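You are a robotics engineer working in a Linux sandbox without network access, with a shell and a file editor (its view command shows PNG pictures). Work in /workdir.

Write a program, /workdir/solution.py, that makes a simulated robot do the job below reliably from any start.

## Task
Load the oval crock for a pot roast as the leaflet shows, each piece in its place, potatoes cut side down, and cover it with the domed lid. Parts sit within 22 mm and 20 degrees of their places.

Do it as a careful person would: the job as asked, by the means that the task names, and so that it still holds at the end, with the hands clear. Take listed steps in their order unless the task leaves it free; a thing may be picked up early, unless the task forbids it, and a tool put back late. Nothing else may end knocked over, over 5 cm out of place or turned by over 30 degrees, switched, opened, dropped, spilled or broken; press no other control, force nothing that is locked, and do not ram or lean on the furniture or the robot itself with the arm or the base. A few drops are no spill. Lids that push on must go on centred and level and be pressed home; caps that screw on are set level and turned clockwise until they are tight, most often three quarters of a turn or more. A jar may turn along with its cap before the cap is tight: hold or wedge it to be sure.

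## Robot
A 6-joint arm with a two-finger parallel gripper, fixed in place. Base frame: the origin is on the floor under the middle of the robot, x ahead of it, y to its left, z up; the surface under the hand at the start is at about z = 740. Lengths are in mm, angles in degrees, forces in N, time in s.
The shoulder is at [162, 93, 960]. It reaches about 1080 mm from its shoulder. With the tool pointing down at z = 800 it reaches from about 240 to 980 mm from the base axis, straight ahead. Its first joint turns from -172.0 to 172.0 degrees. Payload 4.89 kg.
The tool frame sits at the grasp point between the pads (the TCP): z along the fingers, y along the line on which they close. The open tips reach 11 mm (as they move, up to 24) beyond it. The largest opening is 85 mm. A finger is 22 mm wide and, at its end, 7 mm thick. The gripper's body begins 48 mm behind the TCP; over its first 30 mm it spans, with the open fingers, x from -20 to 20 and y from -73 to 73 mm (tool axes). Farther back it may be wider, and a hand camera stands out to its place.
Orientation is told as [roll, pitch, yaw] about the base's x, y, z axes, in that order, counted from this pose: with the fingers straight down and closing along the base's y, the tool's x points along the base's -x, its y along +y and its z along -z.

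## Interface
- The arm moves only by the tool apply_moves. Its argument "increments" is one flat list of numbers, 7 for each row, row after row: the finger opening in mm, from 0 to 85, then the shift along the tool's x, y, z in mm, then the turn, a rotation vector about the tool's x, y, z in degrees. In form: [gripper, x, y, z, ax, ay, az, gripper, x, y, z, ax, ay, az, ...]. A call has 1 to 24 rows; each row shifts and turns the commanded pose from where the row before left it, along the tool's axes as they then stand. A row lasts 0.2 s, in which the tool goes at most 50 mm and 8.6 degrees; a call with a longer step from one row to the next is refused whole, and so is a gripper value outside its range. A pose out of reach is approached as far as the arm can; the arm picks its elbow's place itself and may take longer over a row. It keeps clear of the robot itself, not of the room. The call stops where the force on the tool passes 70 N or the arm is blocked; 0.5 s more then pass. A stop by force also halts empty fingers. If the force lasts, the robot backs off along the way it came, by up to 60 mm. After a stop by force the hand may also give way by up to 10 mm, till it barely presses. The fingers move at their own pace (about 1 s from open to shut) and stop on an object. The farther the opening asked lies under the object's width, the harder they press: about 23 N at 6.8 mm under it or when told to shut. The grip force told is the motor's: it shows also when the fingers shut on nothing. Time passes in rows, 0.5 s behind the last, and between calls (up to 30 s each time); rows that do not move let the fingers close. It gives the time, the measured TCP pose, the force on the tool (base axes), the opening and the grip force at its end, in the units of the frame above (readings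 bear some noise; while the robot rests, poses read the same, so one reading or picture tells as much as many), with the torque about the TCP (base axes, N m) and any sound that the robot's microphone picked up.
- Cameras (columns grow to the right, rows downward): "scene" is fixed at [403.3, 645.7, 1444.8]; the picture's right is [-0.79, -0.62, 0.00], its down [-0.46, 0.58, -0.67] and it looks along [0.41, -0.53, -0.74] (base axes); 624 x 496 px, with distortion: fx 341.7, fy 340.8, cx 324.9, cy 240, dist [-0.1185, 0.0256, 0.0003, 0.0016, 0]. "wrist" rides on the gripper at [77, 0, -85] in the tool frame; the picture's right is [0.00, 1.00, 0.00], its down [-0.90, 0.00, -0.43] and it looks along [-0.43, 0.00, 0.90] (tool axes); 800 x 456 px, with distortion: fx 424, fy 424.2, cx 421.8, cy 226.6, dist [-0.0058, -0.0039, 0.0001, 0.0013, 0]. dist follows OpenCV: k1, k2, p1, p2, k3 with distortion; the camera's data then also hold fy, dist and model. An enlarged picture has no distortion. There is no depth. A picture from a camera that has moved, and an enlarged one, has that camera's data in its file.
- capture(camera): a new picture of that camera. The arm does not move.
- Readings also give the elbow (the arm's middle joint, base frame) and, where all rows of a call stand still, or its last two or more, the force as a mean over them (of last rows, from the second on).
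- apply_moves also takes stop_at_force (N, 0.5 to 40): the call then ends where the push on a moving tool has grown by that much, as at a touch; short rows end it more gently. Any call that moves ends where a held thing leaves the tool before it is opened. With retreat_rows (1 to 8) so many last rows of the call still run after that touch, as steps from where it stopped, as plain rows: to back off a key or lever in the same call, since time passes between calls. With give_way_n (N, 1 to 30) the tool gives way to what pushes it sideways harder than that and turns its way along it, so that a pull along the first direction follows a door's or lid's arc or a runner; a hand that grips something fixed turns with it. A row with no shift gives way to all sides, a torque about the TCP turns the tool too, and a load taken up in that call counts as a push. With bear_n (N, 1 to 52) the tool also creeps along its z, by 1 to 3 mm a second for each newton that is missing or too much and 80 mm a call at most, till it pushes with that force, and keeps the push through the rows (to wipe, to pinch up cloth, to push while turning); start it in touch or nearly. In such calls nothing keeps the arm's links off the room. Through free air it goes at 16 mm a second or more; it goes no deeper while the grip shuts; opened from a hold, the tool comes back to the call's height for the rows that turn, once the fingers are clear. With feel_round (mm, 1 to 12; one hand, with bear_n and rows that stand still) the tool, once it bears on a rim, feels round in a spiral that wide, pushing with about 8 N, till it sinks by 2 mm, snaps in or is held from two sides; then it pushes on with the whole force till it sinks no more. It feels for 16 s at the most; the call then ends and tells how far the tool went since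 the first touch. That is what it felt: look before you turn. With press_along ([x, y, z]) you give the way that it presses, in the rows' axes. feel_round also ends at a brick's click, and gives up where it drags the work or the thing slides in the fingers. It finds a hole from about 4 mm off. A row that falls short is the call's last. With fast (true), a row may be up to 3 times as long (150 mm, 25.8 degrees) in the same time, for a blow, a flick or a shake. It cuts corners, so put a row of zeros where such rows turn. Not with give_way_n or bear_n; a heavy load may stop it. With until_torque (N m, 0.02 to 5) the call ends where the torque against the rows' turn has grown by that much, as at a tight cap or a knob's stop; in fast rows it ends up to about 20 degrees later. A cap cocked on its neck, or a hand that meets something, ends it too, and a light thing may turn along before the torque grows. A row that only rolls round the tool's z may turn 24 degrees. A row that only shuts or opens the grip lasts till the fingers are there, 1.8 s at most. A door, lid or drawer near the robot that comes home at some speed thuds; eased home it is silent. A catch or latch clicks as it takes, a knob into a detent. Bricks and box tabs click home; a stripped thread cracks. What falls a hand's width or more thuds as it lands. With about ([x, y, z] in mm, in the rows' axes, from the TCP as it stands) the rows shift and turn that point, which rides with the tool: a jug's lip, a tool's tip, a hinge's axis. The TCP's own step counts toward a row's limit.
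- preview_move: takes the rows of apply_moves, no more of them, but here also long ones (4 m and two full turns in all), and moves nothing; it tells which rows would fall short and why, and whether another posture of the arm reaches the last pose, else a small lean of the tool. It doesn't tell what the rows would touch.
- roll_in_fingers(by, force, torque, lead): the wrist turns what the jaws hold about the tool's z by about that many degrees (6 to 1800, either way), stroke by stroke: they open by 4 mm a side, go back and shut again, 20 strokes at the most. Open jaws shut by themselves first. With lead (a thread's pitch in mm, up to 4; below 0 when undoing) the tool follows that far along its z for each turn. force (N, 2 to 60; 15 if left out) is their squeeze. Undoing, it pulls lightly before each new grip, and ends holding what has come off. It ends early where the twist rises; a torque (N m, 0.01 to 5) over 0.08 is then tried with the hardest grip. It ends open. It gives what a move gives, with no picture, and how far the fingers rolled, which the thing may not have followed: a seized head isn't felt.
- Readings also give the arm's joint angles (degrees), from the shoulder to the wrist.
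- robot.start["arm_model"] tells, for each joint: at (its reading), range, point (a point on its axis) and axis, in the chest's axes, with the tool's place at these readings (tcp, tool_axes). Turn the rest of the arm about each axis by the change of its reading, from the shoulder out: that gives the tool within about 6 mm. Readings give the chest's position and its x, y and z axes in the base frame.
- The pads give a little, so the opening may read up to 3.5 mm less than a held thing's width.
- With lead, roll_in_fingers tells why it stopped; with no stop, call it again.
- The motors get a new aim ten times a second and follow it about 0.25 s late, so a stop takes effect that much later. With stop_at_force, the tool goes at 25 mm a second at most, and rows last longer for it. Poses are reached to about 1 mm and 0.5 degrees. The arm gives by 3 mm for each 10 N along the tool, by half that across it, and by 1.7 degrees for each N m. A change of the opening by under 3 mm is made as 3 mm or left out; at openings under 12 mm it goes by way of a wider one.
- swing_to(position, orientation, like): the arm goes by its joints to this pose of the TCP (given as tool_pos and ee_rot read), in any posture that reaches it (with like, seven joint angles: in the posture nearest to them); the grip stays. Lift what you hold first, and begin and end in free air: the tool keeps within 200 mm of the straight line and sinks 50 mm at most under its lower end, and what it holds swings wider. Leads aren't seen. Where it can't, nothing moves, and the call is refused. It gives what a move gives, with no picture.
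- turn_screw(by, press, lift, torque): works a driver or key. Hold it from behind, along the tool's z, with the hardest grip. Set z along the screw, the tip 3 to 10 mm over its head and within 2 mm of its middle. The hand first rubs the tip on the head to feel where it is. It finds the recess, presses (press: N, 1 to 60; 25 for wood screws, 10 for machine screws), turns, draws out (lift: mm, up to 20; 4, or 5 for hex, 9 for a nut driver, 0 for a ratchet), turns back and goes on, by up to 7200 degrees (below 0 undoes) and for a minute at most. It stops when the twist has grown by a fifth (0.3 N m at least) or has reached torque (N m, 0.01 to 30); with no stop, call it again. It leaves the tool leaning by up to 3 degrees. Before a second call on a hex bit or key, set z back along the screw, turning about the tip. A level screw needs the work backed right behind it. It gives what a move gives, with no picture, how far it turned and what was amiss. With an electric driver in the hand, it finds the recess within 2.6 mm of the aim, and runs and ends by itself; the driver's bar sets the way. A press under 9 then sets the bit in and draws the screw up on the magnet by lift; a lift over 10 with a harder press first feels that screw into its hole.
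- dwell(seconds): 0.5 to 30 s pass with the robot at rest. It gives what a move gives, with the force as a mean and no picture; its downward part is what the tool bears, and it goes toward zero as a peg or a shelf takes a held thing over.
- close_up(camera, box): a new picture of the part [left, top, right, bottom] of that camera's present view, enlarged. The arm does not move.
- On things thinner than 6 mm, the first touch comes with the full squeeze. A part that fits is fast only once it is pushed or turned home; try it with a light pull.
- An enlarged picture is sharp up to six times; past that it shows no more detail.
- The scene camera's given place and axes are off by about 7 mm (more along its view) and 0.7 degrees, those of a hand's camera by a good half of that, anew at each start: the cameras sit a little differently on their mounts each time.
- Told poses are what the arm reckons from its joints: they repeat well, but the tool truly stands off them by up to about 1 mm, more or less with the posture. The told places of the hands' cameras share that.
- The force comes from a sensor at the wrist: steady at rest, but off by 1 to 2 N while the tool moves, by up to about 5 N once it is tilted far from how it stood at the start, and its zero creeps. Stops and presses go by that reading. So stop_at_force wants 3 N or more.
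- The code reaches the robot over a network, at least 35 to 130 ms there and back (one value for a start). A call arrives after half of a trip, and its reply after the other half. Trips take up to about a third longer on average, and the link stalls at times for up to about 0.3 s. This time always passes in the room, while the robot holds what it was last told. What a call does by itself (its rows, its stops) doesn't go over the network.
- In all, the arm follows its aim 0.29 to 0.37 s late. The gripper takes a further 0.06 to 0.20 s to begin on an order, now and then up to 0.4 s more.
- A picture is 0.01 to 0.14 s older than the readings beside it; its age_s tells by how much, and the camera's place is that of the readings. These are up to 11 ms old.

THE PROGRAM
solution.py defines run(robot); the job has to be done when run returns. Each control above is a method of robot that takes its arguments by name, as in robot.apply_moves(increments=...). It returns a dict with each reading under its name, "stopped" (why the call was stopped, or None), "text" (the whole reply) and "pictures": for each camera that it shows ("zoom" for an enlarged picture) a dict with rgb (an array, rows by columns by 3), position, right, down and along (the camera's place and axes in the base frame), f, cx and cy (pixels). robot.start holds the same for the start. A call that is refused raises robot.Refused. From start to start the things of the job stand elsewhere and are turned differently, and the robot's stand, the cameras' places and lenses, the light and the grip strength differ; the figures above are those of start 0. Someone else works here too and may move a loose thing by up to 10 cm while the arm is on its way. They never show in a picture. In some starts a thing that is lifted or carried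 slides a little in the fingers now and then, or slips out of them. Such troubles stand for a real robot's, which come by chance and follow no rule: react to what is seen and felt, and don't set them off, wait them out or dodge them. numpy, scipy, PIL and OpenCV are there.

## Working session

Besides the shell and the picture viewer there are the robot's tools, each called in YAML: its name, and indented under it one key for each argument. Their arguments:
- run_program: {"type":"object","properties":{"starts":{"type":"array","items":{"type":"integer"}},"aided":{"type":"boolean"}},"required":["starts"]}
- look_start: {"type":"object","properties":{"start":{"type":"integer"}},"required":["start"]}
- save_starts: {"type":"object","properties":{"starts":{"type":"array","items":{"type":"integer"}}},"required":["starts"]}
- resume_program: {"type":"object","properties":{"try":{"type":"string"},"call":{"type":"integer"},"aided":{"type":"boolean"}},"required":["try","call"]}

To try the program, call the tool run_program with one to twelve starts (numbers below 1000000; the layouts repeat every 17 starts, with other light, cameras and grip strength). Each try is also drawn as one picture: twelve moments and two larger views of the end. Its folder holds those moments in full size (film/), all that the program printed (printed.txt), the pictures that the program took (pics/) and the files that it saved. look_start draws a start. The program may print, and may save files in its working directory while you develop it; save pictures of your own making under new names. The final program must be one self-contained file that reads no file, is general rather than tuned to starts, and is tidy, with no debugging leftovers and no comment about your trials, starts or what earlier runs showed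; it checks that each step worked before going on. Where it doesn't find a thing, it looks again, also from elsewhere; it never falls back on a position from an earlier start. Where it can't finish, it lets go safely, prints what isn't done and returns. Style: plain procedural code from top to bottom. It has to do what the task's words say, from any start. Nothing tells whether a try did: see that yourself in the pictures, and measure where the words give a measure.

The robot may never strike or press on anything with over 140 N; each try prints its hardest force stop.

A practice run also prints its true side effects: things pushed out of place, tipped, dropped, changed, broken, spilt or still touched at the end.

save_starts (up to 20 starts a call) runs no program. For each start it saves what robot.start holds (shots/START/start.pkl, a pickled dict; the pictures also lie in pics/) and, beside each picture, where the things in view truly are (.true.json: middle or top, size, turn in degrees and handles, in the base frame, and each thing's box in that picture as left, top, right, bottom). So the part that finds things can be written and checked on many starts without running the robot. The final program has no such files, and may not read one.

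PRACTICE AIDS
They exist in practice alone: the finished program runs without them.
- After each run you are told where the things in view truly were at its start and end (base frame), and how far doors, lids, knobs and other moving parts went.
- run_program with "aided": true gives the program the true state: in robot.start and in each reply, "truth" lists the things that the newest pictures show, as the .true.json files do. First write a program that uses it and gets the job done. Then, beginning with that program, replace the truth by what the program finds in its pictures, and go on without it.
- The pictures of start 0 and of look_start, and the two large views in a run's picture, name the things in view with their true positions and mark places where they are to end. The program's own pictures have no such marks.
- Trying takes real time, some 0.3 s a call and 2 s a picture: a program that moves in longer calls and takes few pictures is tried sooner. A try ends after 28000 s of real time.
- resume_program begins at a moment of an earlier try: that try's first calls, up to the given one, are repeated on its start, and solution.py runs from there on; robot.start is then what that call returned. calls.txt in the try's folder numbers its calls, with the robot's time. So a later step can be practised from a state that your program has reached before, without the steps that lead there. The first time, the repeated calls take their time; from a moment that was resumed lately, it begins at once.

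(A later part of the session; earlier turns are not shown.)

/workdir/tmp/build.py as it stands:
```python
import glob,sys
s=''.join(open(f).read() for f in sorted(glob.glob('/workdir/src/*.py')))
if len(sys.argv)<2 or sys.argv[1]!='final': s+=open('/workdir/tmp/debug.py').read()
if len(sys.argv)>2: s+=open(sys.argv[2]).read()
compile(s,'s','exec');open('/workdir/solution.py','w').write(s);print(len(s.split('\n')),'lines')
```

run_program:
  starts: [8,27,4,0]
  aided: true

```text
start 8: the program ran to its end; ended at 716 s after 320 calls; force stops 0; side effects: none; picture: runs/038_start8/film.png
truly, at the start (base frame, mm): oval crock middle [591.0, 5.0, 776.0], turned -89.0 degrees; tied roast middle [335.0, -8.0, 779.0], turned -87.0 degrees; domed lid middle [511.0, 391.0, 783.0], turned -91.0 degrees; onion slice middle [659.0, -308.0, 758.0], turned -100.0 degrees; onion slice middle [859.0, -384.0, 748.0], turned 100.0 degrees; onion slice middle [666.0, -545.0, 758.0], turned 94.0 degrees; potato half middle [493.0, -303.0, 761.0], turned -89.0 degrees; potato half middle [298.0, -432.0, 758.0], turned -41.0 degrees; potato half middle [390.0, -212.0, 751.0], turned -10.0 degrees; potato half middle [584.0, -304.0, 761.0], turned 155.0 degrees; potato half middle [292.0, -181.0, 751.0], turned -68.0 degrees; potato half middle [426.0, -368.0, 761.0], turned -89.0 degrees; carrot slice middle [282.0, -360.0, 750.0], turned 83.0 degrees; carrot slice middle [314.0, -580.0, 750.0], turned 27.0 degrees; carrot slice middle [740.0, -311.0, 750.0], turned -153.0 degrees; carrot slice middle [500.0, -364.0, 760.0], turned -91.0 degrees
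truly, at the end (base frame, mm): oval crock middle [591.0, 5.0, 776.0], turned -89.0 degrees; tied roast middle [590.0, 4.0, 791.0], turned -89.0 degrees; domed lid middle [592.0, 5.0, 843.0], turned -179.0 degrees; onion slice middle [592.0, -58.0, 754.0], turned 93.0 degrees; potato half middle [510.0, 3.0, 757.0], turned -51.0 degrees; potato half middle [529.0, 91.0, 757.0], turned -14.0 degrees; potato half middle [646.0, 92.0, 757.0], turned 84.0 degrees; potato half middle [670.0, 7.0, 757.0], turned -178.0 degrees; potato half middle [532.0, -84.0, 757.0], turned 35.0 degrees; potato half middle [651.0, -80.0, 757.0], turned -61.0 degrees; carrot slice middle [512.0, -42.0, 756.0], turned -162.0 degrees; carrot slice middle [508.0, 51.0, 756.0], turned 104.0 degrees; carrot slice middle [668.0, 53.0, 756.0], turned -138.0 degrees; carrot slice middle [669.0, -39.0, 756.0], turned -20.0 degrees; celery piece middle [587.0, 121.0, 754.0], turned -89.0 degrees; celery piece middle [594.0, -109.0, 754.0], turned -89.0 degrees
The crock is loaded and covered.
t=715 cpu=72 calls=320 {'MOVE': 21, 'PUT FAILED': 1, 'TRAVEL FAILED': 1, 'left the tool': 1}

start 27: the program ran to its end; ended at 854 s after 355 calls; force stops 0; side effects: none; picture: runs/038_start27/film.png
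truly, at the start (base frame, mm): oval crock middle [817.0, 397.0, 776.0], turned -87.0 degrees; tied roast middle [572.0, 413.0, 779.0], turned -86.0 degrees; domed lid middle [754.0, 783.0, 783.0], turned -86.0 degrees; onion slice middle [909.0, 92.0, 758.0], turned -100.0 degrees; onion slice middle [688.0, -44.0, 758.0], turned -105.0 degrees; onion slice middle [1091.0, -13.0, 748.0], turned 110.0 degrees; potato half middle [611.0, 71.0, 761.0], turned 82.0 degrees; potato half middle [798.0, 95.0, 761.0], turned -159.0 degrees; potato half middle [544.0, -156.0, 757.0], turned -94.0 degrees; potato half middle [507.0, 2.0, 751.0], turned 144.0 degrees; potato half middle [540.0, 197.0, 751.0], turned 9.0 degrees; potato half middle [676.0, 32.0, 761.0], turned -89.0 degrees; carrot slice middle [612.0, -148.0, 760.0], turned -74.0 degrees; carrot slice middle [998.0, -107.0, 750.0], turned -1.0 degrees; carrot slice middle [673.0, 113.0, 760.0], turned 39.0 degrees; carrot slice middle [750.0, 36.0, 760.0], turned -91.0 degrees
truly, at the end (base frame, mm): oval crock middle [817.0, 397.0, 776.0], turned -87.0 degrees; tied roast middle [819.0, 395.0, 791.0], turned -88.0 degrees; domed lid middle [818.0, 396.0, 843.0], turned -177.0 degrees; potato half middle [880.0, 314.0, 757.0], turned 53.0 degrees; potato half middle [737.0, 391.0, 757.0], turned -138.0 degrees; potato half middle [897.0, 400.0, 757.0], turned -104.0 degrees; potato half middle [872.0, 485.0, 757.0], turned -168.0 degrees; potato half middle [755.0, 481.0, 757.0], turned -31.0 degrees; potato half middle [764.0, 300.0, 757.0], turned -38.0 degrees; carrot slice middle [896.0, 354.0, 756.0], turned -25.0 degrees; carrot slice middle [739.0, 437.0, 756.0], turned 144.0 degrees; carrot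 slice middle [893.0, 447.0, 756.0], turned 30.0 degrees; carrot slice middle [738.0, 346.0, 756.0], turned -55.0 degrees; celery piece middle [812.0, 510.0, 754.0], turned 93.0 degrees; celery piece middle [824.0, 278.0, 754.0], turned 92.0 degrees; butter pat middle [820.0, 349.0, 828.0], turned -88.0 degrees
The crock is loaded and covered.
t=854 cpu=68 calls=355 {'MOVE': 21, 'PUT FAILED': 1, 'TRAVEL FAILED': 1}

start 4: the program ran to its end; ended at 745 s after 332 calls; force stops 0; side effects: none; picture: runs/038_start4/film.png
truly, at the start (base frame, mm): oval crock middle [742.0, 359.0, 776.0], turned -91.0 degrees; tied roast middle [488.0, 333.0, 779.0], turned -96.0 degrees; domed lid middle [640.0, 736.0, 783.0], turned -88.0 degrees; onion slice middle [809.0, 42.0, 758.0], turned -100.0 degrees; onion slice middle [753.0, -252.0, 748.0], turned 51.0 degrees; onion slice middle [981.0, -218.0, 748.0], turned -55.0 degrees; potato half middle [481.0, 10.0, 761.0], turned 95.0 degrees; potato half middle [582.0, 66.0, 761.0], turned -85.0 degrees; potato half middle [650.0, -259.0, 751.0], turned -59.0 degrees; potato half middle [715.0, -99.0, 761.0], turned -160.0 degrees; potato half middle [488.0, 195.0, 761.0], turned 124.0 degrees; potato half middle [576.0, -18.0, 761.0], turned -89.0 degrees; carrot slice middle [987.0, 51.0, 750.0], turned -32.0 degrees; carrot slice middle [475.0, -196.0, 760.0], turned 105.0 degrees; carrot slice middle [583.0, -234.0, 750.0], turned -175.0 degrees; carrot slice middle [650.0, -14.0, 760.0], turned -91.0 degrees
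truly, at the end (base frame, mm): oval crock middle [742.0, 359.0, 776.0], turned -91.0 degrees; tied roast middle [742.0, 359.0, 791.0], turned -92.0 degrees; domed lid middle [742.0, 357.0, 843.0], turned -180.0 degrees; onion slice middle [743.0, 360.0, 754.0], turned 144.0 degrees; onion slice middle [743.0, 421.0, 754.0], turned -13.0 degrees; potato half middle [686.0, 447.0, 757.0], turned 71.0 degrees; potato half middle [802.0, 443.0, 757.0], turned -38.0 degrees; potato half middle [661.0, 360.0, 757.0], turned -8.0 degrees; potato half middle [821.0, 357.0, 757.0], turned -124.0 degrees; potato half middle [799.0, 270.0, 757.0], turned 77.0 degrees; potato half middle [681.0, 273.0, 757.0], turned -35.0 degrees; carrot slice middle [819.0, 309.0, 756.0], turned -14.0 degrees; carrot slice middle [663.0, 404.0, 756.0], turned 163.0 degrees; carrot slice middle [820.0, 404.0, 756.0], turned -66.0 degrees; carrot slice middle [662.0, 315.0, 756.0], turned -98.0 degrees; celery piece middle [741.0, 245.0, 754.0], turned -91.0 degrees
The crock is loaded and covered.
t=745 cpu=73 calls=332 {'MOVE': 21, 'PUT FAILED': 1, 'TRAVEL FAILED': 1}

start 0: the program ran to its end; ended at 768 s after 336 calls; force stops 0; side effects: none; picture: runs/038_start0/film.png
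truly, at the start (base frame, mm): oval crock middle [777.0, 312.0, 776.0], turned -93.0 degrees; tied roast middle [534.0, 322.0, 779.0], turned -85.0 degrees; domed lid middle [711.0, 714.0, 783.0], turned -84.0 degrees; onion slice middle [859.0, -8.0, 758.0], turned -100.0 degrees; onion slice middle [695.0, 18.0, 758.0], turned -95.0 degrees; onion slice middle [1015.0, -30.0, 748.0], turned -99.0 degrees; potato half middle [629.0, -278.0, 751.0], turned -153.0 degrees; potato half middle [509.0, 130.0, 751.0], turned 77.0 degrees; potato half middle [769.0, -80.0, 761.0], turned 97.0 degrees; potato half middle [535.0, -252.0, 761.0], turned -146.0 degrees; potato half middle [692.0, -207.0, 761.0], turned 17.0 degrees; potato half middle [626.0, -68.0, 761.0], turned -89.0 degrees; carrot slice middle [468.0, -107.0, 750.0], turned 24.0 degrees; carrot slice middle [488.0, -188.0, 750.0], turned -67.0 degrees; carrot slice middle [866.0, -213.0, 760.0], turned 173.0 degrees; carrot slice middle [700.0, -64.0, 760.0], turned -91.0 degrees
truly, at the end (base frame, mm): oval crock middle [777.0, 312.0, 776.0], turned -93.0 degrees; tied roast middle [776.0, 310.0, 791.0], turned -92.0 degrees; domed lid middle [776.0, 312.0, 843.0], turned 177.0 degrees; onion slice middle [774.0, 252.0, 754.0], turned -80.0 degrees; onion slice middle [780.0, 373.0, 754.0], turned -68.0 degrees; potato half middle [840.0, 396.0, 757.0], turned -33.0 degrees; potato half middle [721.0, 402.0, 757.0], turned 37.0 degrees; potato half middle [856.0, 306.0, 757.0], turned 123.0 degrees; potato half middle [830.0, 223.0, 757.0], turned -144.0 degrees; potato half middle [697.0, 317.0, 757.0], turned 61.0 degrees; potato half middle [712.0, 227.0, 757.0], turned -37.0 degrees; carrot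 slice middle [697.0, 273.0, 756.0], turned 39.0 degrees; carrot slice middle [701.0, 364.0, 756.0], turned -112.0 degrees; carrot slice middle [858.0, 353.0, 756.0], turned -118.0 degrees; carrot slice middle [851.0, 262.0, 756.0], turned -57.0 degrees; celery piece middle [770.0, 196.0, 754.0], turned -93.0 degrees
The crock is loaded and covered.
t=768 cpu=69 calls=336 {'MOVE': 21, 'PUT FAILED': 1, 'TRAVEL FAILED': 1}
```

```bash
cd /workdir; for s in 8 27 4 0; do echo == $s; f=$(find runs/038_start$s -name log.txt); grep -A14 "DROP" $f | cut -c1-170; done; python3 tmp/build.py final; cp solution.py tmp/solution_v3.py; rm -rf src_v3; cp -r src src_v3; tail -22 solution.py
```

```text
== 8
[301 681]    DROP lid row 6 of 18 [532.8 280.1 929.7]
[301 681]   TRAVEL FAILED [544.7 224.8 938.7  -0.2   0.1  29.1] [589.5   4.5 917.    0.    0.  -21.4]
[301 681]   PUT FAILED gap 48.7
[307 690]   FOUND lid[539.5 287.5 820.4] y-21 t15 q0.90 err[-0.5 -0.5  0.4] ty-112.0 tt15 sz
[307 690] MOVE lid[539.5 287.5 820.4] y-21 t15 q0.90 -> [590.1   5.2 843.5] cost 0.1 [-11.6   9.5  45. ] [  0.    0.  247.5]  
[309 696]   aim pic 56 (array([-1. ,  0.1,  0. ]), 0) q0.90 err[-1.5 -0.4  0.4] ty-112.0 tt15 sz
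[312 701]   grip lid 37.5>41.5(18.1) [537.3 299.  862.6 -11.5   9.5  44.7]
[313 703]   pick True gap 41.5 F [ 2.2 -0.4 -6.9]
[314 706]   set_down [590.3   5.4 887.6   0.    0.  -21.4]
[320 715]   inspected pic 57 lid[590.2   4.8 843.5] y-89 t0 q1.00 err[-1.8 -0.2  0.5] ty-179.0 tt0 sz crock q0.97 err[-1.   0.2  0.2] ty
== 27
[334 808]    DROP lid row 1 of 18 [752.1 775.4 915.2]
[334 808]   TRAVEL FAILED [755.6 749.2 916.8   0.1 -40.   57.5] [811.1 400.7 918.3  -0.  -40.  -27.3]
[334 808]   PUT FAILED gap 48.8
[341 821]   FOUND lid[755.5 780.9 783.5] y3 t0 q0.97 err[ 1.5 -1.1  0.5] ty-86.0 tt0 sz
[341 821] MOVE lid[755.5 780.9 783.5] y3 t0 q0.97 -> [818.9 396.2 843.5] cost 3.4 [ -0. -40.  71.] [  0.  -40.  247.5]  
[343 828]   aim pic 56 (array([-0.2,  1. ,  0. ]), 0) q0.79 err[ 1.3 -0.1  0.5] ty-86.0 tt0 sz
[346 834]   grip lid 37.5>41.6(19.3) [752.4 773.6 827.9   0.6 -40.   70.6]
[347 835]   pick True gap 41.6 F [ 1.8  0.1 -8.1]
[348 840]   set_down [810.8 399.5 889.2  -0.  -40.  -19.8]
[355 854]   inspected pic 57 lid[819.9 395.5 843.5] y-86 t0 q1.00 err[ 1.9 -0.5  0.5] ty-177.0 tt0 sz crock q0.98 err[ 1.9 -0.9  0.2] ty
== 4
[313 708]    DROP lid row 5 of 19 [660.  658.4 920.3]
[313 708]   TRAVEL FAILED [673.  607.3 936.7   0.  -10.5  68.6] [739.8 357.7 918.2   0.  -10.    6.6]
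[313 708]   PUT FAILED gap 48.7
[319 719]   FOUND lid[651.6 685.  818.8] y-10 t14 q0.90 err[-0.4 -1.   0.8] ty-101.0 tt14 sz
[319 719] MOVE lid[651.6 685.  818.8] y-10 t14 q0.90 -> [742.2 358.9 843.5] cost 1.0 [-5.9  2.9 87.5] [  0.  -10.  277.5]  
[321 725]   aim pic 56 (array([0.2, 0.4, 0. ]), 0) q0.81 err[-0.2 -0.6  0.8] ty-101.0 tt14 sz
[324 731]   grip lid 37.5>41.5(19.0) [647.5 692.7 861.8  -5.8   2.6  87.3]
[325 732]   pick True gap 41.5 F [-0.1  0.7 -6.8]
[326 736]   set_down [739.6 358.9 888.    0.  -10.    6.6]
[332 745]   inspected pic 57 lid[741.8 357.  843.5] y-90 t0 q0.87 err[-0.2 -0.   0.5] ty-180.0 tt0 sz crock q0.97 err[ 0.3 -0.1  0.2] ty
== 0
[316 735]    DROP lid row 15 of 19 [765.9 366.5 938.4]
[316 735]   TRAVEL FAILED [776.5 313.3 924.1   0.4 -14.9 -25.9] [774.6 313.4 918.9   0.  -15.  -26. ]
[316 735]   PUT FAILED gap 48.6
[322 743]   inspected pic 55 lid[765.1 392.  854.8] y103 t2 q0.62 err[ 0.1 -0.   0.8] ty-166.0 tt2 sz crock q0.87 err[ 0.4 -0.5  0.2] ty
[322 743] MOVE lid[765.1 392.  854.8] y103 t2 q0.62 -> [777.4 311.5 843.5] cost 0.0 [-2.4  0.6 20.9] [  0.    0.  277.5]  
[324 749]   aim pic 56 (array([ 0.2, -0.3, -0.4]), 0) q0.99 err[ 0.3 -0.3  0.4] ty-166.0 tt2 sz
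[328 756]   grip lid 37.5>41.4(17.8) 34.3>41.4(22.9) [764.7 393.7 896.9  -2.3   0.2  20.8]
[329 757]   pick True gap 41.4 F [ 0.2 -0.2 -6.7]
[330 759]   set_down [777.4 311.8 886.9   0.    0.    3.8]
[336 768]   inspected pic 57 lid[776.1 311.8 843.5] y87 t0 q1.00 err[ 0.1 -0.2  0.5] ty177.0 tt0 sz crock q0.97 err[ 0.1 -0.3  0.2] ty
1546 lines
            return undone
        chosen, pieces = next_move(world, kind), work_left(world, kind)[1]
        if chosen:
            move(world, *chosen)
        elif pieces:
            forget(world, pieces[0])
            inspect_spot(world, pieces[0]["centre"])
        elif not search(world, kind):
            return undone


def run(robot):
    world = {"robot": robot, "opening": 85.0, "held": None, "mount": np.zeros(6), "things": [], "failed": [],
             "outside": np.zeros(CELLS, np.float32)}
    note(world, robot.start)
    try:
        undone = load(world) if survey(world) else list(STEPS)
    except robot.Refused as refusal:
        print(f"The robot refused a call: {refusal}")
        let_go(world)
        undone = steps_left(world)
    print("Not done: " + ", ".join(undone) if undone else "The crock is loaded and covered.")
```

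run_program:
  starts: [52,53,54,55,56,57]

```text
start 52: the program ran to its end; ended at 834 s after 340 calls; force stops 0; side effects: none; picture: runs/039_start52/film.png
truly, at the start (base frame, mm): oval crock middle [830.0, 392.0, 776.0], turned -90.0 degrees; tied roast middle [576.0, 432.0, 779.0], turned -90.0 degrees; domed lid middle [759.0, 787.0, 783.0], turned -84.0 degrees; onion slice middle [909.0, 92.0, 758.0], turned -100.0 degrees; onion slice middle [964.0, -14.0, 755.0], turned 133.0 degrees; onion slice middle [960.0, -117.0, 755.0], turned 19.0 degrees; potato half middle [587.0, 153.0, 760.0], turned 36.0 degrees; potato half middle [595.0, 74.0, 761.0], turned -175.0 degrees; potato half middle [521.0, -80.0, 751.0], turned 77.0 degrees; potato half middle [752.0, -126.0, 761.0], turned 51.0 degrees; potato half middle [661.0, -41.0, 761.0], turned 171.0 degrees; potato half middle [676.0, 32.0, 761.0], turned -89.0 degrees; carrot slice middle [600.0, -194.0, 750.0], turned 163.0 degrees; carrot slice middle [815.0, -80.0, 760.0], turned 120.0 degrees; carrot slice middle [633.0, 302.0, 756.0], turned 58.0 degrees; carrot slice middle [750.0, 36.0, 760.0], turned -91.0 degrees
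truly, at the end (base frame, mm): oval crock middle [830.0, 392.0, 776.0], turned -90.0 degrees; tied roast middle [831.0, 392.0, 791.0], turned -91.0 degrees; domed lid middle [830.0, 393.0, 843.0], turned 180.0 degrees; onion slice middle [830.0, 332.0, 754.0], turned 161.0 degrees; potato half middle [910.0, 393.0, 757.0], turned 10.0 degrees; potato half middle [770.0, 481.0, 757.0], turned 150.0 degrees; potato half middle [889.0, 479.0, 757.0], turned 143.0 degrees; potato half middle [749.0, 393.0, 757.0], turned 86.0 degrees; potato half middle [888.0, 307.0, 757.0], turned 150.0 degrees; potato half middle [771.0, 307.0, 757.0], turned -40.0 degrees; carrot slice middle [910.0, 439.0, 756.0], turned 176.0 degrees; carrot slice middle [750.0, 439.0, 756.0], turned 89.0 degrees; carrot slice middle [909.0, 347.0, 756.0], turned 61.0 degrees; carrot slice middle [751.0, 349.0, 756.0], turned -104.0 degrees; celery piece middle [830.0, 277.0, 754.0], turned 90.0 degrees; celery piece middle [832.0, 509.0, 754.0], turned 90.0 degrees
The crock is loaded and covered.

start 53: the program ran to its end; ended at 815 s after 342 calls; force stops 0; side effects: none; picture: runs/039_start53/film.png
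truly, at the start (base frame, mm): oval crock middle [837.0, 285.0, 776.0], turned -89.0 degrees; tied roast middle [584.0, 313.0, 779.0], turned -87.0 degrees; domed lid middle [758.0, 722.0, 783.0], turned -93.0 degrees; onion slice middle [909.0, -8.0, 758.0], turned -100.0 degrees; onion slice middle [954.0, -195.0, 757.0], turned 95.0 degrees; onion slice middle [786.0, 5.0, 758.0], turned -162.0 degrees; potato half middle [517.0, 179.0, 758.0], turned -154.0 degrees; potato half middle [593.0, -252.0, 761.0], turned -119.0 degrees; potato half middle [576.0, 87.0, 751.0], turned -22.0 degrees; potato half middle [617.0, -123.0, 761.0], turned 175.0 degrees; potato half middle [526.0, -86.0, 751.0], turned 162.0 degrees; potato half middle [676.0, -68.0, 761.0], turned -89.0 degrees; carrot slice middle [603.0, -3.0, 760.0], turned -128.0 degrees; carrot slice middle [814.0, -284.0, 750.0], turned 110.0 degrees; carrot slice middle [1068.0, -8.0, 750.0], turned -6.0 degrees; carrot slice middle [750.0, -64.0, 760.0], turned -91.0 degrees
truly, at the end (base frame, mm): oval crock middle [837.0, 285.0, 776.0], turned -89.0 degrees; tied roast middle [837.0, 282.0, 791.0], turned -90.0 degrees; domed lid middle [839.0, 284.0, 843.0], turned -180.0 degrees; onion slice middle [837.0, 346.0, 754.0], turned -37.0 degrees; onion slice middle [838.0, 284.0, 754.0], turned 119.0 degrees; onion slice middle [839.0, 222.0, 754.0], turned -122.0 degrees; potato half middle [777.0, 368.0, 757.0], turned 160.0 degrees; potato half middle [757.0, 283.0, 757.0], turned -68.0 degrees; potato half middle [896.0, 199.0, 757.0], turned -21.0 degrees; potato half middle [779.0, 196.0, 757.0], turned -120.0 degrees; potato half middle [895.0, 370.0, 757.0], turned -137.0 degrees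; potato half middle [918.0, 285.0, 757.0], turned -66.0 degrees; carrot slice middle [758.0, 330.0, 756.0], turned -157.0 degrees; carrot slice middle [916.0, 240.0, 756.0], turned -171.0 degrees; carrot slice middle [916.0, 331.0, 756.0], turned -14.0 degrees; carrot slice middle [758.0, 237.0, 756.0], turned -89.0 degrees
The crock is loaded and covered.

start 54: the program ran to its end; ended at 860 s after 348 calls; force stops 0; side effects: none; picture: runs/039_start54/film.png
truly, at the start (base frame, mm): oval crock middle [847.0, 363.0, 776.0], turned -91.0 degrees; tied roast middle [594.0, 360.0, 779.0], turned -89.0 degrees; domed lid middle [726.0, 761.0, 783.0], turned -94.0 degrees; onion slice middle [909.0, 42.0, 758.0], turned -100.0 degrees; onion slice middle [929.0, -50.0, 758.0], turned -173.0 degrees; onion slice middle [849.0, -74.0, 758.0], turned 156.0 degrees; potato half middle [530.0, 143.0, 751.0], turned 107.0 degrees; potato half middle [665.0, -144.0, 761.0], turned 5.0 degrees; potato half middle [656.0, 164.0, 751.0], turned -85.0 degrees; potato half middle [551.0, -98.0, 758.0], turned 47.0 degrees; potato half middle [808.0, 86.0, 761.0], turned -71.0 degrees; potato half middle [676.0, -18.0, 761.0], turned -89.0 degrees; carrot slice middle [520.0, 40.0, 750.0], turned -150.0 degrees; carrot slice middle [1013.0, 55.0, 750.0], turned 48.0 degrees; carrot slice middle [648.0, -238.0, 750.0], turned 94.0 degrees; carrot slice middle [750.0, -14.0, 760.0], turned -91.0 degrees
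truly, at the end (base frame, mm): oval crock middle [847.0, 363.0, 776.0], turned -91.0 degrees; tied roast middle [848.0, 360.0, 791.0], turned -92.0 degrees; domed lid middle [848.0, 364.0, 843.0], turned 179.0 degrees; onion slice middle [851.0, 429.0, 754.0], turned -42.0 degrees; onion slice middle [850.0, 365.0, 754.0], turned -146.0 degrees; potato half middle [908.0, 449.0, 757.0], turned 138.0 degrees; potato half middle [906.0, 276.0, 757.0], turned -12.0 degrees; potato half middle [789.0, 278.0, 757.0], turned -51.0 degrees; potato half middle [928.0, 364.0, 757.0], turned 176.0 degrees; potato half middle [768.0, 369.0, 757.0], turned -79.0 degrees; potato half middle [790.0, 451.0, 757.0], turned -111.0 degrees; carrot slice middle [770.0, 413.0, 756.0], turned 173.0 degrees; carrot slice middle [767.0, 317.0, 756.0], turned 54.0 degrees; carrot slice middle [928.0, 407.0, 756.0], turned 125.0 degrees; carrot slice middle [925.0, 318.0, 756.0], turned -63.0 degrees; celery piece middle [849.0, 480.0, 754.0], turned 89.0 degrees
The crock is loaded and covered.

start 55: the program ran to its end; ended at 737 s after 320 calls; force stops 0; side effects: none; picture: runs/039_start55/film.png
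truly, at the start (base frame, mm): oval crock middle [742.0, 359.0, 776.0], turned -91.0 degrees; tied roast middle [488.0, 333.0, 779.0], turned -96.0 degrees; domed lid middle [640.0, 736.0, 783.0], turned -88.0 degrees; onion slice middle [809.0, 42.0, 758.0], turned -100.0 degrees; onion slice middle [753.0, -252.0, 748.0], turned 51.0 degrees; onion slice middle [981.0, -218.0, 748.0], turned -55.0 degrees; potato half middle [481.0, 10.0, 761.0], turned 95.0 degrees; potato half middle [582.0, 66.0, 761.0], turned -85.0 degrees; potato half middle [650.0, -259.0, 751.0], turned -59.0 degrees; potato half middle [715.0, -99.0, 761.0], turned -160.0 degrees; potato half middle [488.0, 195.0, 761.0], turned 124.0 degrees; potato half middle [576.0, -18.0, 761.0], turned -89.0 degrees; carrot slice middle [987.0, 51.0, 750.0], turned -32.0 degrees; carrot slice middle [475.0, -196.0, 760.0], turned 105.0 degrees; carrot slice middle [583.0, -234.0, 750.0], turned -175.0 degrees; carrot slice middle [650.0, -14.0, 760.0], turned -91.0 degrees
truly, at the end (base frame, mm): oval crock middle [742.0, 359.0, 776.0], turned -91.0 degrees; tied roast middle [743.0, 357.0, 791.0], turned -90.0 degrees; domed lid middle [745.0, 358.0, 843.0], turned 178.0 degrees; onion slice middle [745.0, 419.0, 754.0], turned -13.0 degrees; potato half middle [684.0, 445.0, 757.0], turned 70.0 degrees; potato half middle [801.0, 442.0, 757.0], turned -37.0 degrees; potato half middle [662.0, 360.0, 757.0], turned -11.0 degrees; potato half middle [821.0, 356.0, 757.0], turned -125.0 degrees; potato half middle [798.0, 265.0, 757.0], turned 76.0 degrees; potato half middle [681.0, 271.0, 757.0], turned -33.0 degrees; carrot slice middle [821.0, 404.0, 756.0], turned -49.0 degrees; carrot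 slice middle [820.0, 312.0, 756.0], turned 121.0 degrees; carrot slice middle [665.0, 404.0, 756.0], turned 139.0 degrees; carrot slice middle [662.0, 310.0, 756.0], turned -31.0 degrees; celery piece middle [742.0, 243.0, 754.0], turned -91.0 degrees; celery piece middle [744.0, 472.0, 754.0], turned 89.0 degrees
The crock is loaded and covered.

start 56: the program ran to its end; ended at 803 s after 365 calls; force stops 0; side effects: none; picture: runs/039_start56/film.png
truly, at the start (base frame, mm): oval crock middle [524.0, -63.0, 776.0], turned -91.0 degrees; tied roast middle [298.0, -23.0, 779.0], turned -85.0 degrees; domed lid middle [461.0, 336.0, 783.0], turned -92.0 degrees; onion slice middle [609.0, -358.0, 758.0], turned -100.0 degrees; onion slice middle [763.0, -457.0, 748.0], turned 11.0 degrees; onion slice middle [595.0, -486.0, 758.0], turned 160.0 degrees; potato half middle [228.0, -604.0, 751.0], turned 106.0 degrees; potato half middle [314.0, -212.0, 751.0], turned -173.0 degrees; potato half middle [381.0, -492.0, 761.0], turned 138.0 degrees; potato half middle [292.0, -494.0, 761.0], turned 153.0 degrees; potato half middle [233.0, -222.0, 751.0], turned 147.0 degrees; potato half middle [376.0, -418.0, 761.0], turned -89.0 degrees; carrot slice middle [219.0, -454.0, 750.0], turned 7.0 degrees; carrot slice middle [693.0, -550.0, 750.0], turned 27.0 degrees; carrot slice middle [231.0, -397.0, 750.0], turned 14.0 degrees; carrot slice middle [450.0, -414.0, 760.0], turned -91.0 degrees
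truly, at the end (base frame, mm): oval crock middle [524.0, -63.0, 776.0], turned -91.0 degrees; tied roast middle [525.0, -64.0, 791.0], turned -92.0 degrees; domed lid middle [524.0, -63.0, 843.0], turned 179.0 degrees; onion slice middle [524.0, -126.0, 754.0], turned 23.0 degrees; potato half middle [605.0, -63.0, 757.0], turned -83.0 degrees; potato half middle [585.0, 22.0, 757.0], turned -68.0 degrees; potato half middle [582.0, -150.0, 757.0], turned 174.0 degrees; potato half middle [444.0, -63.0, 757.0], turned -145.0 degrees; potato half middle [464.0, -150.0, 757.0], turned -101.0 degrees; potato half middle [467.0, 25.0, 757.0], turned -60.0 degrees; carrot slice middle [602.0, -18.0, 756.0], turned 72.0 degrees; carrot slice middle [601.0, -110.0, 756.0], turned 93.0 degrees; carrot slice middle [445.0, -108.0, 756.0], turned 12.0 degrees; carrot slice middle [446.0, -15.0, 756.0], turned -77.0 degrees; celery piece middle [524.0, -179.0, 754.0], turned -91.0 degrees; celery piece middle [525.0, 53.0, 754.0], turned -90.0 degrees
The crock is loaded and covered.

start 57: the program ran to its end; ended at 742 s after 313 calls; force stops 0; side effects: none; picture: runs/039_start57/film.png
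truly, at the start (base frame, mm): oval crock middle [737.0, 354.0, 776.0], turned -89.0 degrees; tied roast middle [481.0, 347.0, 779.0], turned -86.0 degrees; domed lid middle [650.0, 761.0, 783.0], turned -93.0 degrees; onion slice middle [809.0, 42.0, 758.0], turned -100.0 degrees; onion slice middle [858.0, -57.0, 756.0], turned -132.0 degrees; onion slice middle [724.0, -201.0, 758.0], turned 37.0 degrees; potato half middle [430.0, 189.0, 757.0], turned 162.0 degrees; potato half middle [419.0, 85.0, 751.0], turned 9.0 degrees; potato half middle [525.0, -136.0, 761.0], turned -153.0 degrees; potato half middle [513.0, -12.0, 761.0], turned -55.0 degrees; potato half middle [425.0, -37.0, 751.0], turned 135.0 degrees; potato half middle [576.0, -18.0, 761.0], turned -89.0 degrees; carrot slice middle [476.0, -248.0, 750.0], turned 138.0 degrees; carrot slice middle [562.0, -225.0, 750.0], turned 107.0 degrees; carrot slice middle [996.0, -128.0, 750.0], turned 82.0 degrees; carrot slice middle [650.0, -14.0, 760.0], turned -91.0 degrees
truly, at the end (base frame, mm): oval crock middle [737.0, 354.0, 776.0], turned -89.0 degrees; tied roast middle [736.0, 355.0, 791.0], turned -89.0 degrees; domed lid middle [734.0, 354.0, 843.0], turned -179.0 degrees; onion slice middle [739.0, 294.0, 754.0], turned -77.0 degrees; onion slice middle [734.0, 415.0, 754.0], turned -68.0 degrees; potato half middle [680.0, 266.0, 757.0], turned 172.0 degrees; potato half middle [797.0, 269.0, 757.0], turned -19.0 degrees; potato half middle [656.0, 352.0, 757.0], turned -103.0 degrees; potato half middle [794.0, 443.0, 757.0], turned -1.0 degrees; potato half middle [677.0, 440.0, 757.0], turned 123.0 degrees; potato half middle [816.0, 355.0, 757.0], turned -55.0 degrees; carrot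 slice middle [657.0, 401.0, 756.0], turned 137.0 degrees; carrot slice middle [658.0, 308.0, 756.0], turned 16.0 degrees; carrot slice middle [816.0, 400.0, 756.0], turned 145.0 degrees; carrot slice middle [815.0, 310.0, 756.0], turned -57.0 degrees; celery piece middle [737.0, 470.0, 754.0], turned -90.0 degrees
The crock is loaded and covered.
```

run_program:
  starts: [58,59,60,61,62,63]

```text
start 58: the program ran to its end; ended at 854 s after 347 calls; force stops 0; side effects: none; picture: runs/040_start58/film.png
truly, at the start (base frame, mm): oval crock middle [888.0, 305.0, 776.0], turned -87.0 degrees; tied roast middle [619.0, 273.0, 779.0], turned -86.0 degrees; domed lid middle [813.0, 706.0, 783.0], turned -89.0 degrees; onion slice middle [959.0, -8.0, 758.0], turned -100.0 degrees; onion slice middle [947.0, -119.0, 758.0], turned -166.0 degrees; onion slice middle [1084.0, -215.0, 748.0], turned -41.0 degrees; potato half middle [574.0, 79.0, 751.0], turned -41.0 degrees; potato half middle [571.0, -207.0, 751.0], turned 89.0 degrees; potato half middle [598.0, -55.0, 758.0], turned 122.0 degrees; potato half middle [574.0, -274.0, 751.0], turned 94.0 degrees; potato half middle [691.0, -2.0, 761.0], turned -21.0 degrees; potato half middle [726.0, -68.0, 761.0], turned -89.0 degrees; carrot slice middle [980.0, -210.0, 760.0], turned -63.0 degrees; carrot slice middle [881.0, -285.0, 750.0], turned 119.0 degrees; carrot slice middle [664.0, 90.0, 750.0], turned 134.0 degrees; carrot slice middle [800.0, -64.0, 760.0], turned -91.0 degrees
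truly, at the end (base frame, mm): oval crock middle [888.0, 305.0, 776.0], turned -87.0 degrees; tied roast middle [888.0, 305.0, 791.0], turned -86.0 degrees; domed lid middle [887.0, 305.0, 843.0], turned -179.0 degrees; onion slice middle [891.0, 244.0, 754.0], turned -77.0 degrees; onion slice middle [890.0, 305.0, 754.0], turned -92.0 degrees; onion slice middle [885.0, 367.0, 754.0], turned 16.0 degrees; potato half middle [942.0, 395.0, 757.0], turned -4.0 degrees; potato half middle [951.0, 222.0, 757.0], turned 95.0 degrees; potato half middle [968.0, 308.0, 757.0], turned -109.0 degrees; potato half middle [827.0, 394.0, 757.0], turned 102.0 degrees; potato half middle [833.0, 215.0, 757.0], turned 33.0 degrees; potato half middle [807.0, 304.0, 757.0], turned -60.0 degrees; carrot slice middle [966.0, 355.0, 756.0], turned -66.0 degrees; carrot slice middle [810.0, 252.0, 756.0], turned -172.0 degrees; carrot slice middle [804.0, 347.0, 756.0], turned 110.0 degrees; carrot slice middle [967.0, 263.0, 756.0], turned -58.0 degrees
The crock is loaded and covered.

start 59: the program ran to its end; ended at 735 s after 322 calls; force stops 0; side effects: none; picture: runs/040_start59/film.png
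truly, at the start (base frame, mm): oval crock middle [591.0, 5.0, 776.0], turned -89.0 degrees; tied roast middle [335.0, -8.0, 779.0], turned -87.0 degrees; domed lid middle [511.0, 391.0, 783.0], turned -91.0 degrees; onion slice middle [659.0, -308.0, 758.0], turned -100.0 degrees; onion slice middle [859.0, -384.0, 748.0], turned 100.0 degrees; onion slice middle [666.0, -545.0, 758.0], turned 94.0 degrees; potato half middle [493.0, -303.0, 761.0], turned -89.0 degrees; potato half middle [298.0, -432.0, 758.0], turned -41.0 degrees; potato half middle [390.0, -213.0, 751.0], turned -10.0 degrees; potato half middle [584.0, -304.0, 761.0], turned 155.0 degrees; potato half middle [292.0, -181.0, 751.0], turned -68.0 degrees; potato half middle [426.0, -368.0, 761.0], turned -89.0 degrees; carrot slice middle [282.0, -360.0, 750.0], turned 83.0 degrees; carrot slice middle [314.0, -580.0, 750.0], turned 27.0 degrees; carrot slice middle [739.0, -312.0, 750.0], turned -153.0 degrees; carrot slice middle [500.0, -364.0, 760.0], turned -91.0 degrees
truly, at the end (base frame, mm): oval crock middle [591.0, 5.0, 776.0], turned -89.0 degrees; tied roast middle [591.0, 4.0, 791.0], turned -91.0 degrees; domed lid middle [591.0, 5.0, 843.0], turned 180.0 degrees; onion slice middle [593.0, 66.0, 754.0], turned -112.0 degrees; onion slice middle [595.0, -55.0, 754.0], turned 95.0 degrees; potato half middle [512.0, 5.0, 757.0], turned -57.0 degrees; potato half middle [531.0, 91.0, 757.0], turned -65.0 degrees; potato half middle [650.0, 92.0, 757.0], turned 83.0 degrees; potato half middle [672.0, 8.0, 757.0], turned -179.0 degrees; potato half middle [533.0, -83.0, 757.0], turned 34.0 degrees; potato half middle [651.0, -81.0, 757.0], turned -63.0 degrees; carrot slice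 middle [512.0, 52.0, 756.0], turned 59.0 degrees; carrot slice middle [668.0, 52.0, 756.0], turned 90.0 degrees; carrot slice middle [670.0, -40.0, 756.0], turned -103.0 degrees; carrot slice middle [513.0, -42.0, 756.0], turned 5.0 degrees; celery piece middle [591.0, 121.0, 754.0], turned -89.0 degrees
The crock is loaded and covered.

start 60: the program ran to its end; ended at 719 s after 315 calls; force stops 0; side effects: none; picture: runs/040_start60/film.png
truly, at the start (base frame, mm): oval crock middle [713.0, 367.0, 776.0], turned -90.0 degrees; tied roast middle [486.0, 356.0, 779.0], turned -85.0 degrees; domed lid middle [636.0, 763.0, 783.0], turned -93.0 degrees; onion slice middle [809.0, 42.0, 758.0], turned -100.0 degrees; onion slice middle [838.0, -73.0, 758.0], turned -175.0 degrees; onion slice middle [809.0, -195.0, 758.0], turned -41.0 degrees; potato half middle [563.0, -172.0, 761.0], turned 117.0 degrees; potato half middle [641.0, -200.0, 761.0], turned -69.0 degrees; potato half middle [499.0, -90.0, 761.0], turned -93.0 degrees; potato half middle [430.0, -179.0, 751.0], turned 71.0 degrees; potato half middle [531.0, 50.0, 761.0], turned -2.0 degrees; potato half middle [576.0, -18.0, 761.0], turned -89.0 degrees; carrot slice middle [419.0, -100.0, 750.0], turned -137.0 degrees; carrot slice middle [471.0, -252.0, 750.0], turned 130.0 degrees; carrot slice middle [518.0, 140.0, 750.0], turned 121.0 degrees; carrot slice middle [650.0, -14.0, 760.0], turned -91.0 degrees
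truly, at the end (base frame, mm): oval crock middle [713.0, 367.0, 776.0], turned -90.0 degrees; tied roast middle [713.0, 365.0, 791.0], turned -88.0 degrees; domed lid middle [713.0, 367.0, 843.0], turned 179.0 degrees; onion slice middle [716.0, 307.0, 754.0], turned 5.0 degrees; potato half middle [632.0, 367.0, 757.0], turned 164.0 degrees; potato half middle [792.0, 367.0, 757.0], turned -22.0 degrees; potato half middle [771.0, 283.0, 757.0], turned -99.0 degrees; potato half middle [652.0, 455.0, 757.0], turned 41.0 degrees; potato half middle [653.0, 279.0, 757.0], turned 45.0 degrees; potato half middle [772.0, 455.0, 757.0], turned -30.0 degrees; carrot slice middle [634.0, 321.0, 756.0], turned -75.0 degrees; carrot slice middle [792.0, 319.0, 756.0], turned -166.0 degrees; carrot slice middle [634.0, 414.0, 756.0], turned 77.0 degrees; carrot slice middle [791.0, 412.0, 756.0], turned -97.0 degrees; celery piece middle [714.0, 251.0, 754.0], turned -90.0 degrees; celery piece middle [713.0, 482.0, 754.0], turned 91.0 degrees
The crock is loaded and covered.

start 61: the program ran to its end; ended at 799 s after 338 calls; force stops 0; side effects: none; picture: runs/040_start61/film.png
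truly, at the start (base frame, mm): oval crock middle [817.0, 397.0, 776.0], turned -87.0 degrees; tied roast middle [573.0, 413.0, 779.0], turned -86.0 degrees; domed lid middle [754.0, 783.0, 783.0], turned -86.0 degrees; onion slice middle [909.0, 92.0, 758.0], turned -100.0 degrees; onion slice middle [688.0, -44.0, 758.0], turned -105.0 degrees; onion slice middle [1091.0, -13.0, 748.0], turned 110.0 degrees; potato half middle [611.0, 71.0, 761.0], turned 82.0 degrees; potato half middle [798.0, 95.0, 761.0], turned -159.0 degrees; potato half middle [544.0, -157.0, 757.0], turned -94.0 degrees; potato half middle [507.0, 2.0, 751.0], turned 144.0 degrees; potato half middle [540.0, 197.0, 751.0], turned 9.0 degrees; potato half middle [676.0, 32.0, 761.0], turned -89.0 degrees; carrot slice middle [612.0, -148.0, 760.0], turned -74.0 degrees; carrot slice middle [998.0, -107.0, 750.0], turned -1.0 degrees; carrot slice middle [673.0, 113.0, 760.0], turned 39.0 degrees; carrot slice middle [750.0, 36.0, 760.0], turned -91.0 degrees
truly, at the end (base frame, mm): oval crock middle [817.0, 396.0, 776.0], turned -87.0 degrees; tied roast middle [816.0, 398.0, 791.0], turned -88.0 degrees; domed lid middle [816.0, 399.0, 843.0], turned -178.0 degrees; onion slice middle [819.0, 338.0, 754.0], turned -82.0 degrees; onion slice middle [816.0, 459.0, 754.0], turned 175.0 degrees; potato half middle [879.0, 313.0, 757.0], turned 53.0 degrees; potato half middle [737.0, 393.0, 757.0], turned -139.0 degrees; potato half middle [899.0, 401.0, 757.0], turned -116.0 degrees; potato half middle [870.0, 488.0, 757.0], turned -156.0 degrees; potato half middle [754.0, 479.0, 757.0], turned -33.0 degrees; potato half middle [762.0, 305.0, 757.0], turned -39.0 degrees; carrot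 slice middle [893.0, 446.0, 756.0], turned -58.0 degrees; carrot slice middle [741.0, 348.0, 756.0], turned 106.0 degrees; carrot slice middle [736.0, 437.0, 756.0], turned 63.0 degrees; carrot slice middle [897.0, 353.0, 756.0], turned -72.0 degrees; celery piece middle [812.0, 510.0, 754.0], turned 92.0 degrees
The crock is loaded and covered.

start 62: the program ran to its end; ended at 870 s after 364 calls; force stops 0; side effects: none; picture: runs/040_start62/film.png
truly, at the start (base frame, mm): oval crock middle [843.0, 332.0, 776.0], turned -89.0 degrees; tied roast middle [588.0, 350.0, 779.0], turned -84.0 degrees; domed lid middle [781.0, 719.0, 783.0], turned -86.0 degrees; onion slice middle [909.0, 42.0, 758.0], turned -100.0 degrees; onion slice middle [946.0, -34.0, 758.0], turned -172.0 degrees; onion slice middle [961.0, -241.0, 748.0], turned 85.0 degrees; potato half middle [831.0, -164.0, 761.0], turned -107.0 degrees; potato half middle [603.0, 203.0, 759.0], turned -137.0 degrees; potato half middle [689.0, -220.0, 757.0], turned 21.0 degrees; potato half middle [651.0, -137.0, 761.0], turned -166.0 degrees; potato half middle [564.0, -14.0, 761.0], turned -9.0 degrees; potato half middle [676.0, -18.0, 761.0], turned -89.0 degrees; carrot slice middle [806.0, -99.0, 760.0], turned -154.0 degrees; carrot slice middle [543.0, 77.0, 755.0], turned -179.0 degrees; carrot slice middle [624.0, 141.0, 750.0], turned 52.0 degrees; carrot slice middle [750.0, -14.0, 760.0], turned -91.0 degrees
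truly, at the end (base frame, mm): oval crock middle [843.0, 332.0, 776.0], turned -89.0 degrees; tied roast middle [844.0, 330.0, 791.0], turned -88.0 degrees; domed lid middle [844.0, 332.0, 843.0], turned -180.0 degrees; onion slice middle [843.0, 333.0, 754.0], turned -37.0 degrees; onion slice middle [842.0, 394.0, 754.0], turned -144.0 degrees; onion slice middle [846.0, 272.0, 754.0], turned 114.0 degrees; potato half middle [763.0, 330.0, 757.0], turned -67.0 degrees; potato half middle [924.0, 332.0, 757.0], turned -74.0 degrees; potato half middle [786.0, 245.0, 757.0], turned 150.0 degrees; potato half middle [783.0, 417.0, 757.0], turned -178.0 degrees; potato half middle [901.0, 422.0, 757.0], turned 47.0 degrees; potato half middle [902.0, 248.0, 757.0], turned -111.0 degrees; carrot slice middle [921.0, 379.0, 756.0], turned -86.0 degrees; carrot slice middle [764.0, 287.0, 756.0], turned 174.0 degrees; carrot slice middle [922.0, 286.0, 756.0], turned 66.0 degrees; carrot slice middle [763.0, 377.0, 756.0], turned -60.0 degrees
The crock is loaded and covered.

start 63: the program ran to its end; ended at 843 s after 358 calls; force stops 0; side effects: none; picture: runs/040_start63/film.png
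truly, at the start (base frame, mm): oval crock middle [776.0, 346.0, 776.0], turned -90.0 degrees; tied roast middle [544.0, 336.0, 779.0], turned -86.0 degrees; domed lid middle [686.0, 731.0, 783.0], turned -93.0 degrees; onion slice middle [859.0, 42.0, 758.0], turned -100.0 degrees; onion slice middle [1021.0, -99.0, 748.0], turned -70.0 degrees; onion slice middle [617.0, -231.0, 748.0], turned -176.0 degrees; potato half middle [554.0, -140.0, 761.0], turned -96.0 degrees; potato half middle [478.0, -116.0, 751.0], turned 159.0 degrees; potato half middle [470.0, 63.0, 751.0], turned 111.0 degrees; potato half middle [656.0, 54.0, 761.0], turned -135.0 degrees; potato half middle [787.0, -115.0, 761.0], turned -91.0 degrees; potato half middle [626.0, -18.0, 761.0], turned -89.0 degrees; carrot slice middle [481.0, -182.0, 750.0], turned -176.0 degrees; carrot slice middle [879.0, -237.0, 750.0], turned -78.0 degrees; carrot slice middle [469.0, 134.0, 750.0], turned 4.0 degrees; carrot slice middle [700.0, -14.0, 760.0], turned -91.0 degrees
truly, at the end (base frame, mm): oval crock middle [776.0, 346.0, 776.0], turned -90.0 degrees; tied roast middle [778.0, 344.0, 791.0], turned -91.0 degrees; domed lid middle [777.0, 344.0, 843.0], turned -180.0 degrees; onion slice middle [774.0, 280.0, 754.0], turned -27.0 degrees; potato half middle [717.0, 252.0, 757.0], turned -24.0 degrees; potato half middle [834.0, 261.0, 757.0], turned 135.0 degrees; potato half middle [718.0, 432.0, 757.0], turned 83.0 degrees; potato half middle [695.0, 344.0, 757.0], turned -116.0 degrees; potato half middle [855.0, 343.0, 757.0], turned -61.0 degrees; potato half middle [835.0, 431.0, 757.0], turned -39.0 degrees; carrot slice middle [696.0, 300.0, 756.0], turned -137.0 degrees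; carrot slice middle [855.0, 389.0, 756.0], turned -43.0 degrees; carrot slice middle [855.0, 299.0, 756.0], turned 19.0 degrees; carrot slice middle [696.0, 390.0, 756.0], turned -61.0 degrees; celery piece middle [776.0, 227.0, 754.0], turned 90.0 degrees; celery piece middle [779.0, 458.0, 754.0], turned 89.0 degrees
The crock is loaded and covered.
```

```bash
cd /workdir && cat tmp/ends.py; ls runs/039_start52 runs/039_start52/film; python3 tmp/ends.py 039
```

```text
# ends.py RUNPREFIX... : last look before the lid and the last look, per start; and end errors from nothing but pictures
import sys,glob,cv2,numpy as np
ims=[]
for pre in sys.argv[1:]:
  for d in sorted(glob.glob(f'/workdir/runs/{pre}*'),key=lambda d:int(d.split('start')[1])):
    ps=sorted(glob.glob(d+'/pics/*_wrist.png'),key=lambda p:int(p.split('/')[-1].split('_')[0]))
    im=cv2.imread(ps[-1]);im=np.clip(im*1.3,0,255).astype(np.uint8)[0:400,170:670].copy()
    cv2.putText(im,d.split('/')[-1],(4,16),0,.55,(0,255,255),1);ims.append(im)
while len(ims)%3: ims.append(0*ims[0])
cv2.imwrite('/workdir/tmp/a.png',np.vstack([np.hstack(ims[i:i+3]) for i in range(0,len(ims),3)]))
runs/039_start52:
calls.txt
film
film.png
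pics
printed.txt
solution.py

runs/039_start52/film:
00_0s.png
01_30s.png
02_91s.png
03_128s.png
04_160s.png
05_206s.png
06_268s.png
07_338s.png
08_419s.png
09_549s.png
10_678s.png
11_834s.png
```

```bash
cd /workdir; python3 tmp/ends.py 039 040; cmp solution.py runs/040_start63/solution.py && echo same; grep -il "left the tool\|thud" runs/039*/calls.txt runs/040*/calls.txt; head -5 runs/040_start63/calls.txt | cut -c1-200; for d in runs/039* runs/040*; do echo $d $(ls $d/pics/*_wrist.png | wc -l); done
```

```text
same
1 4.8 s apply_moves
2 4.8 s capture
3 7.8 s apply_moves
4 7.9 s capture
5 10.9 s apply_moves
runs/039_start52 54
runs/039_start53 54
runs/039_start54 56
runs/039_start55 54
runs/039_start56 73
runs/039_start57 54
runs/040_start58 58
runs/040_start59 60
runs/040_start60 58
runs/040_start61 54
runs/040_start62 64
runs/040_start63 62
```

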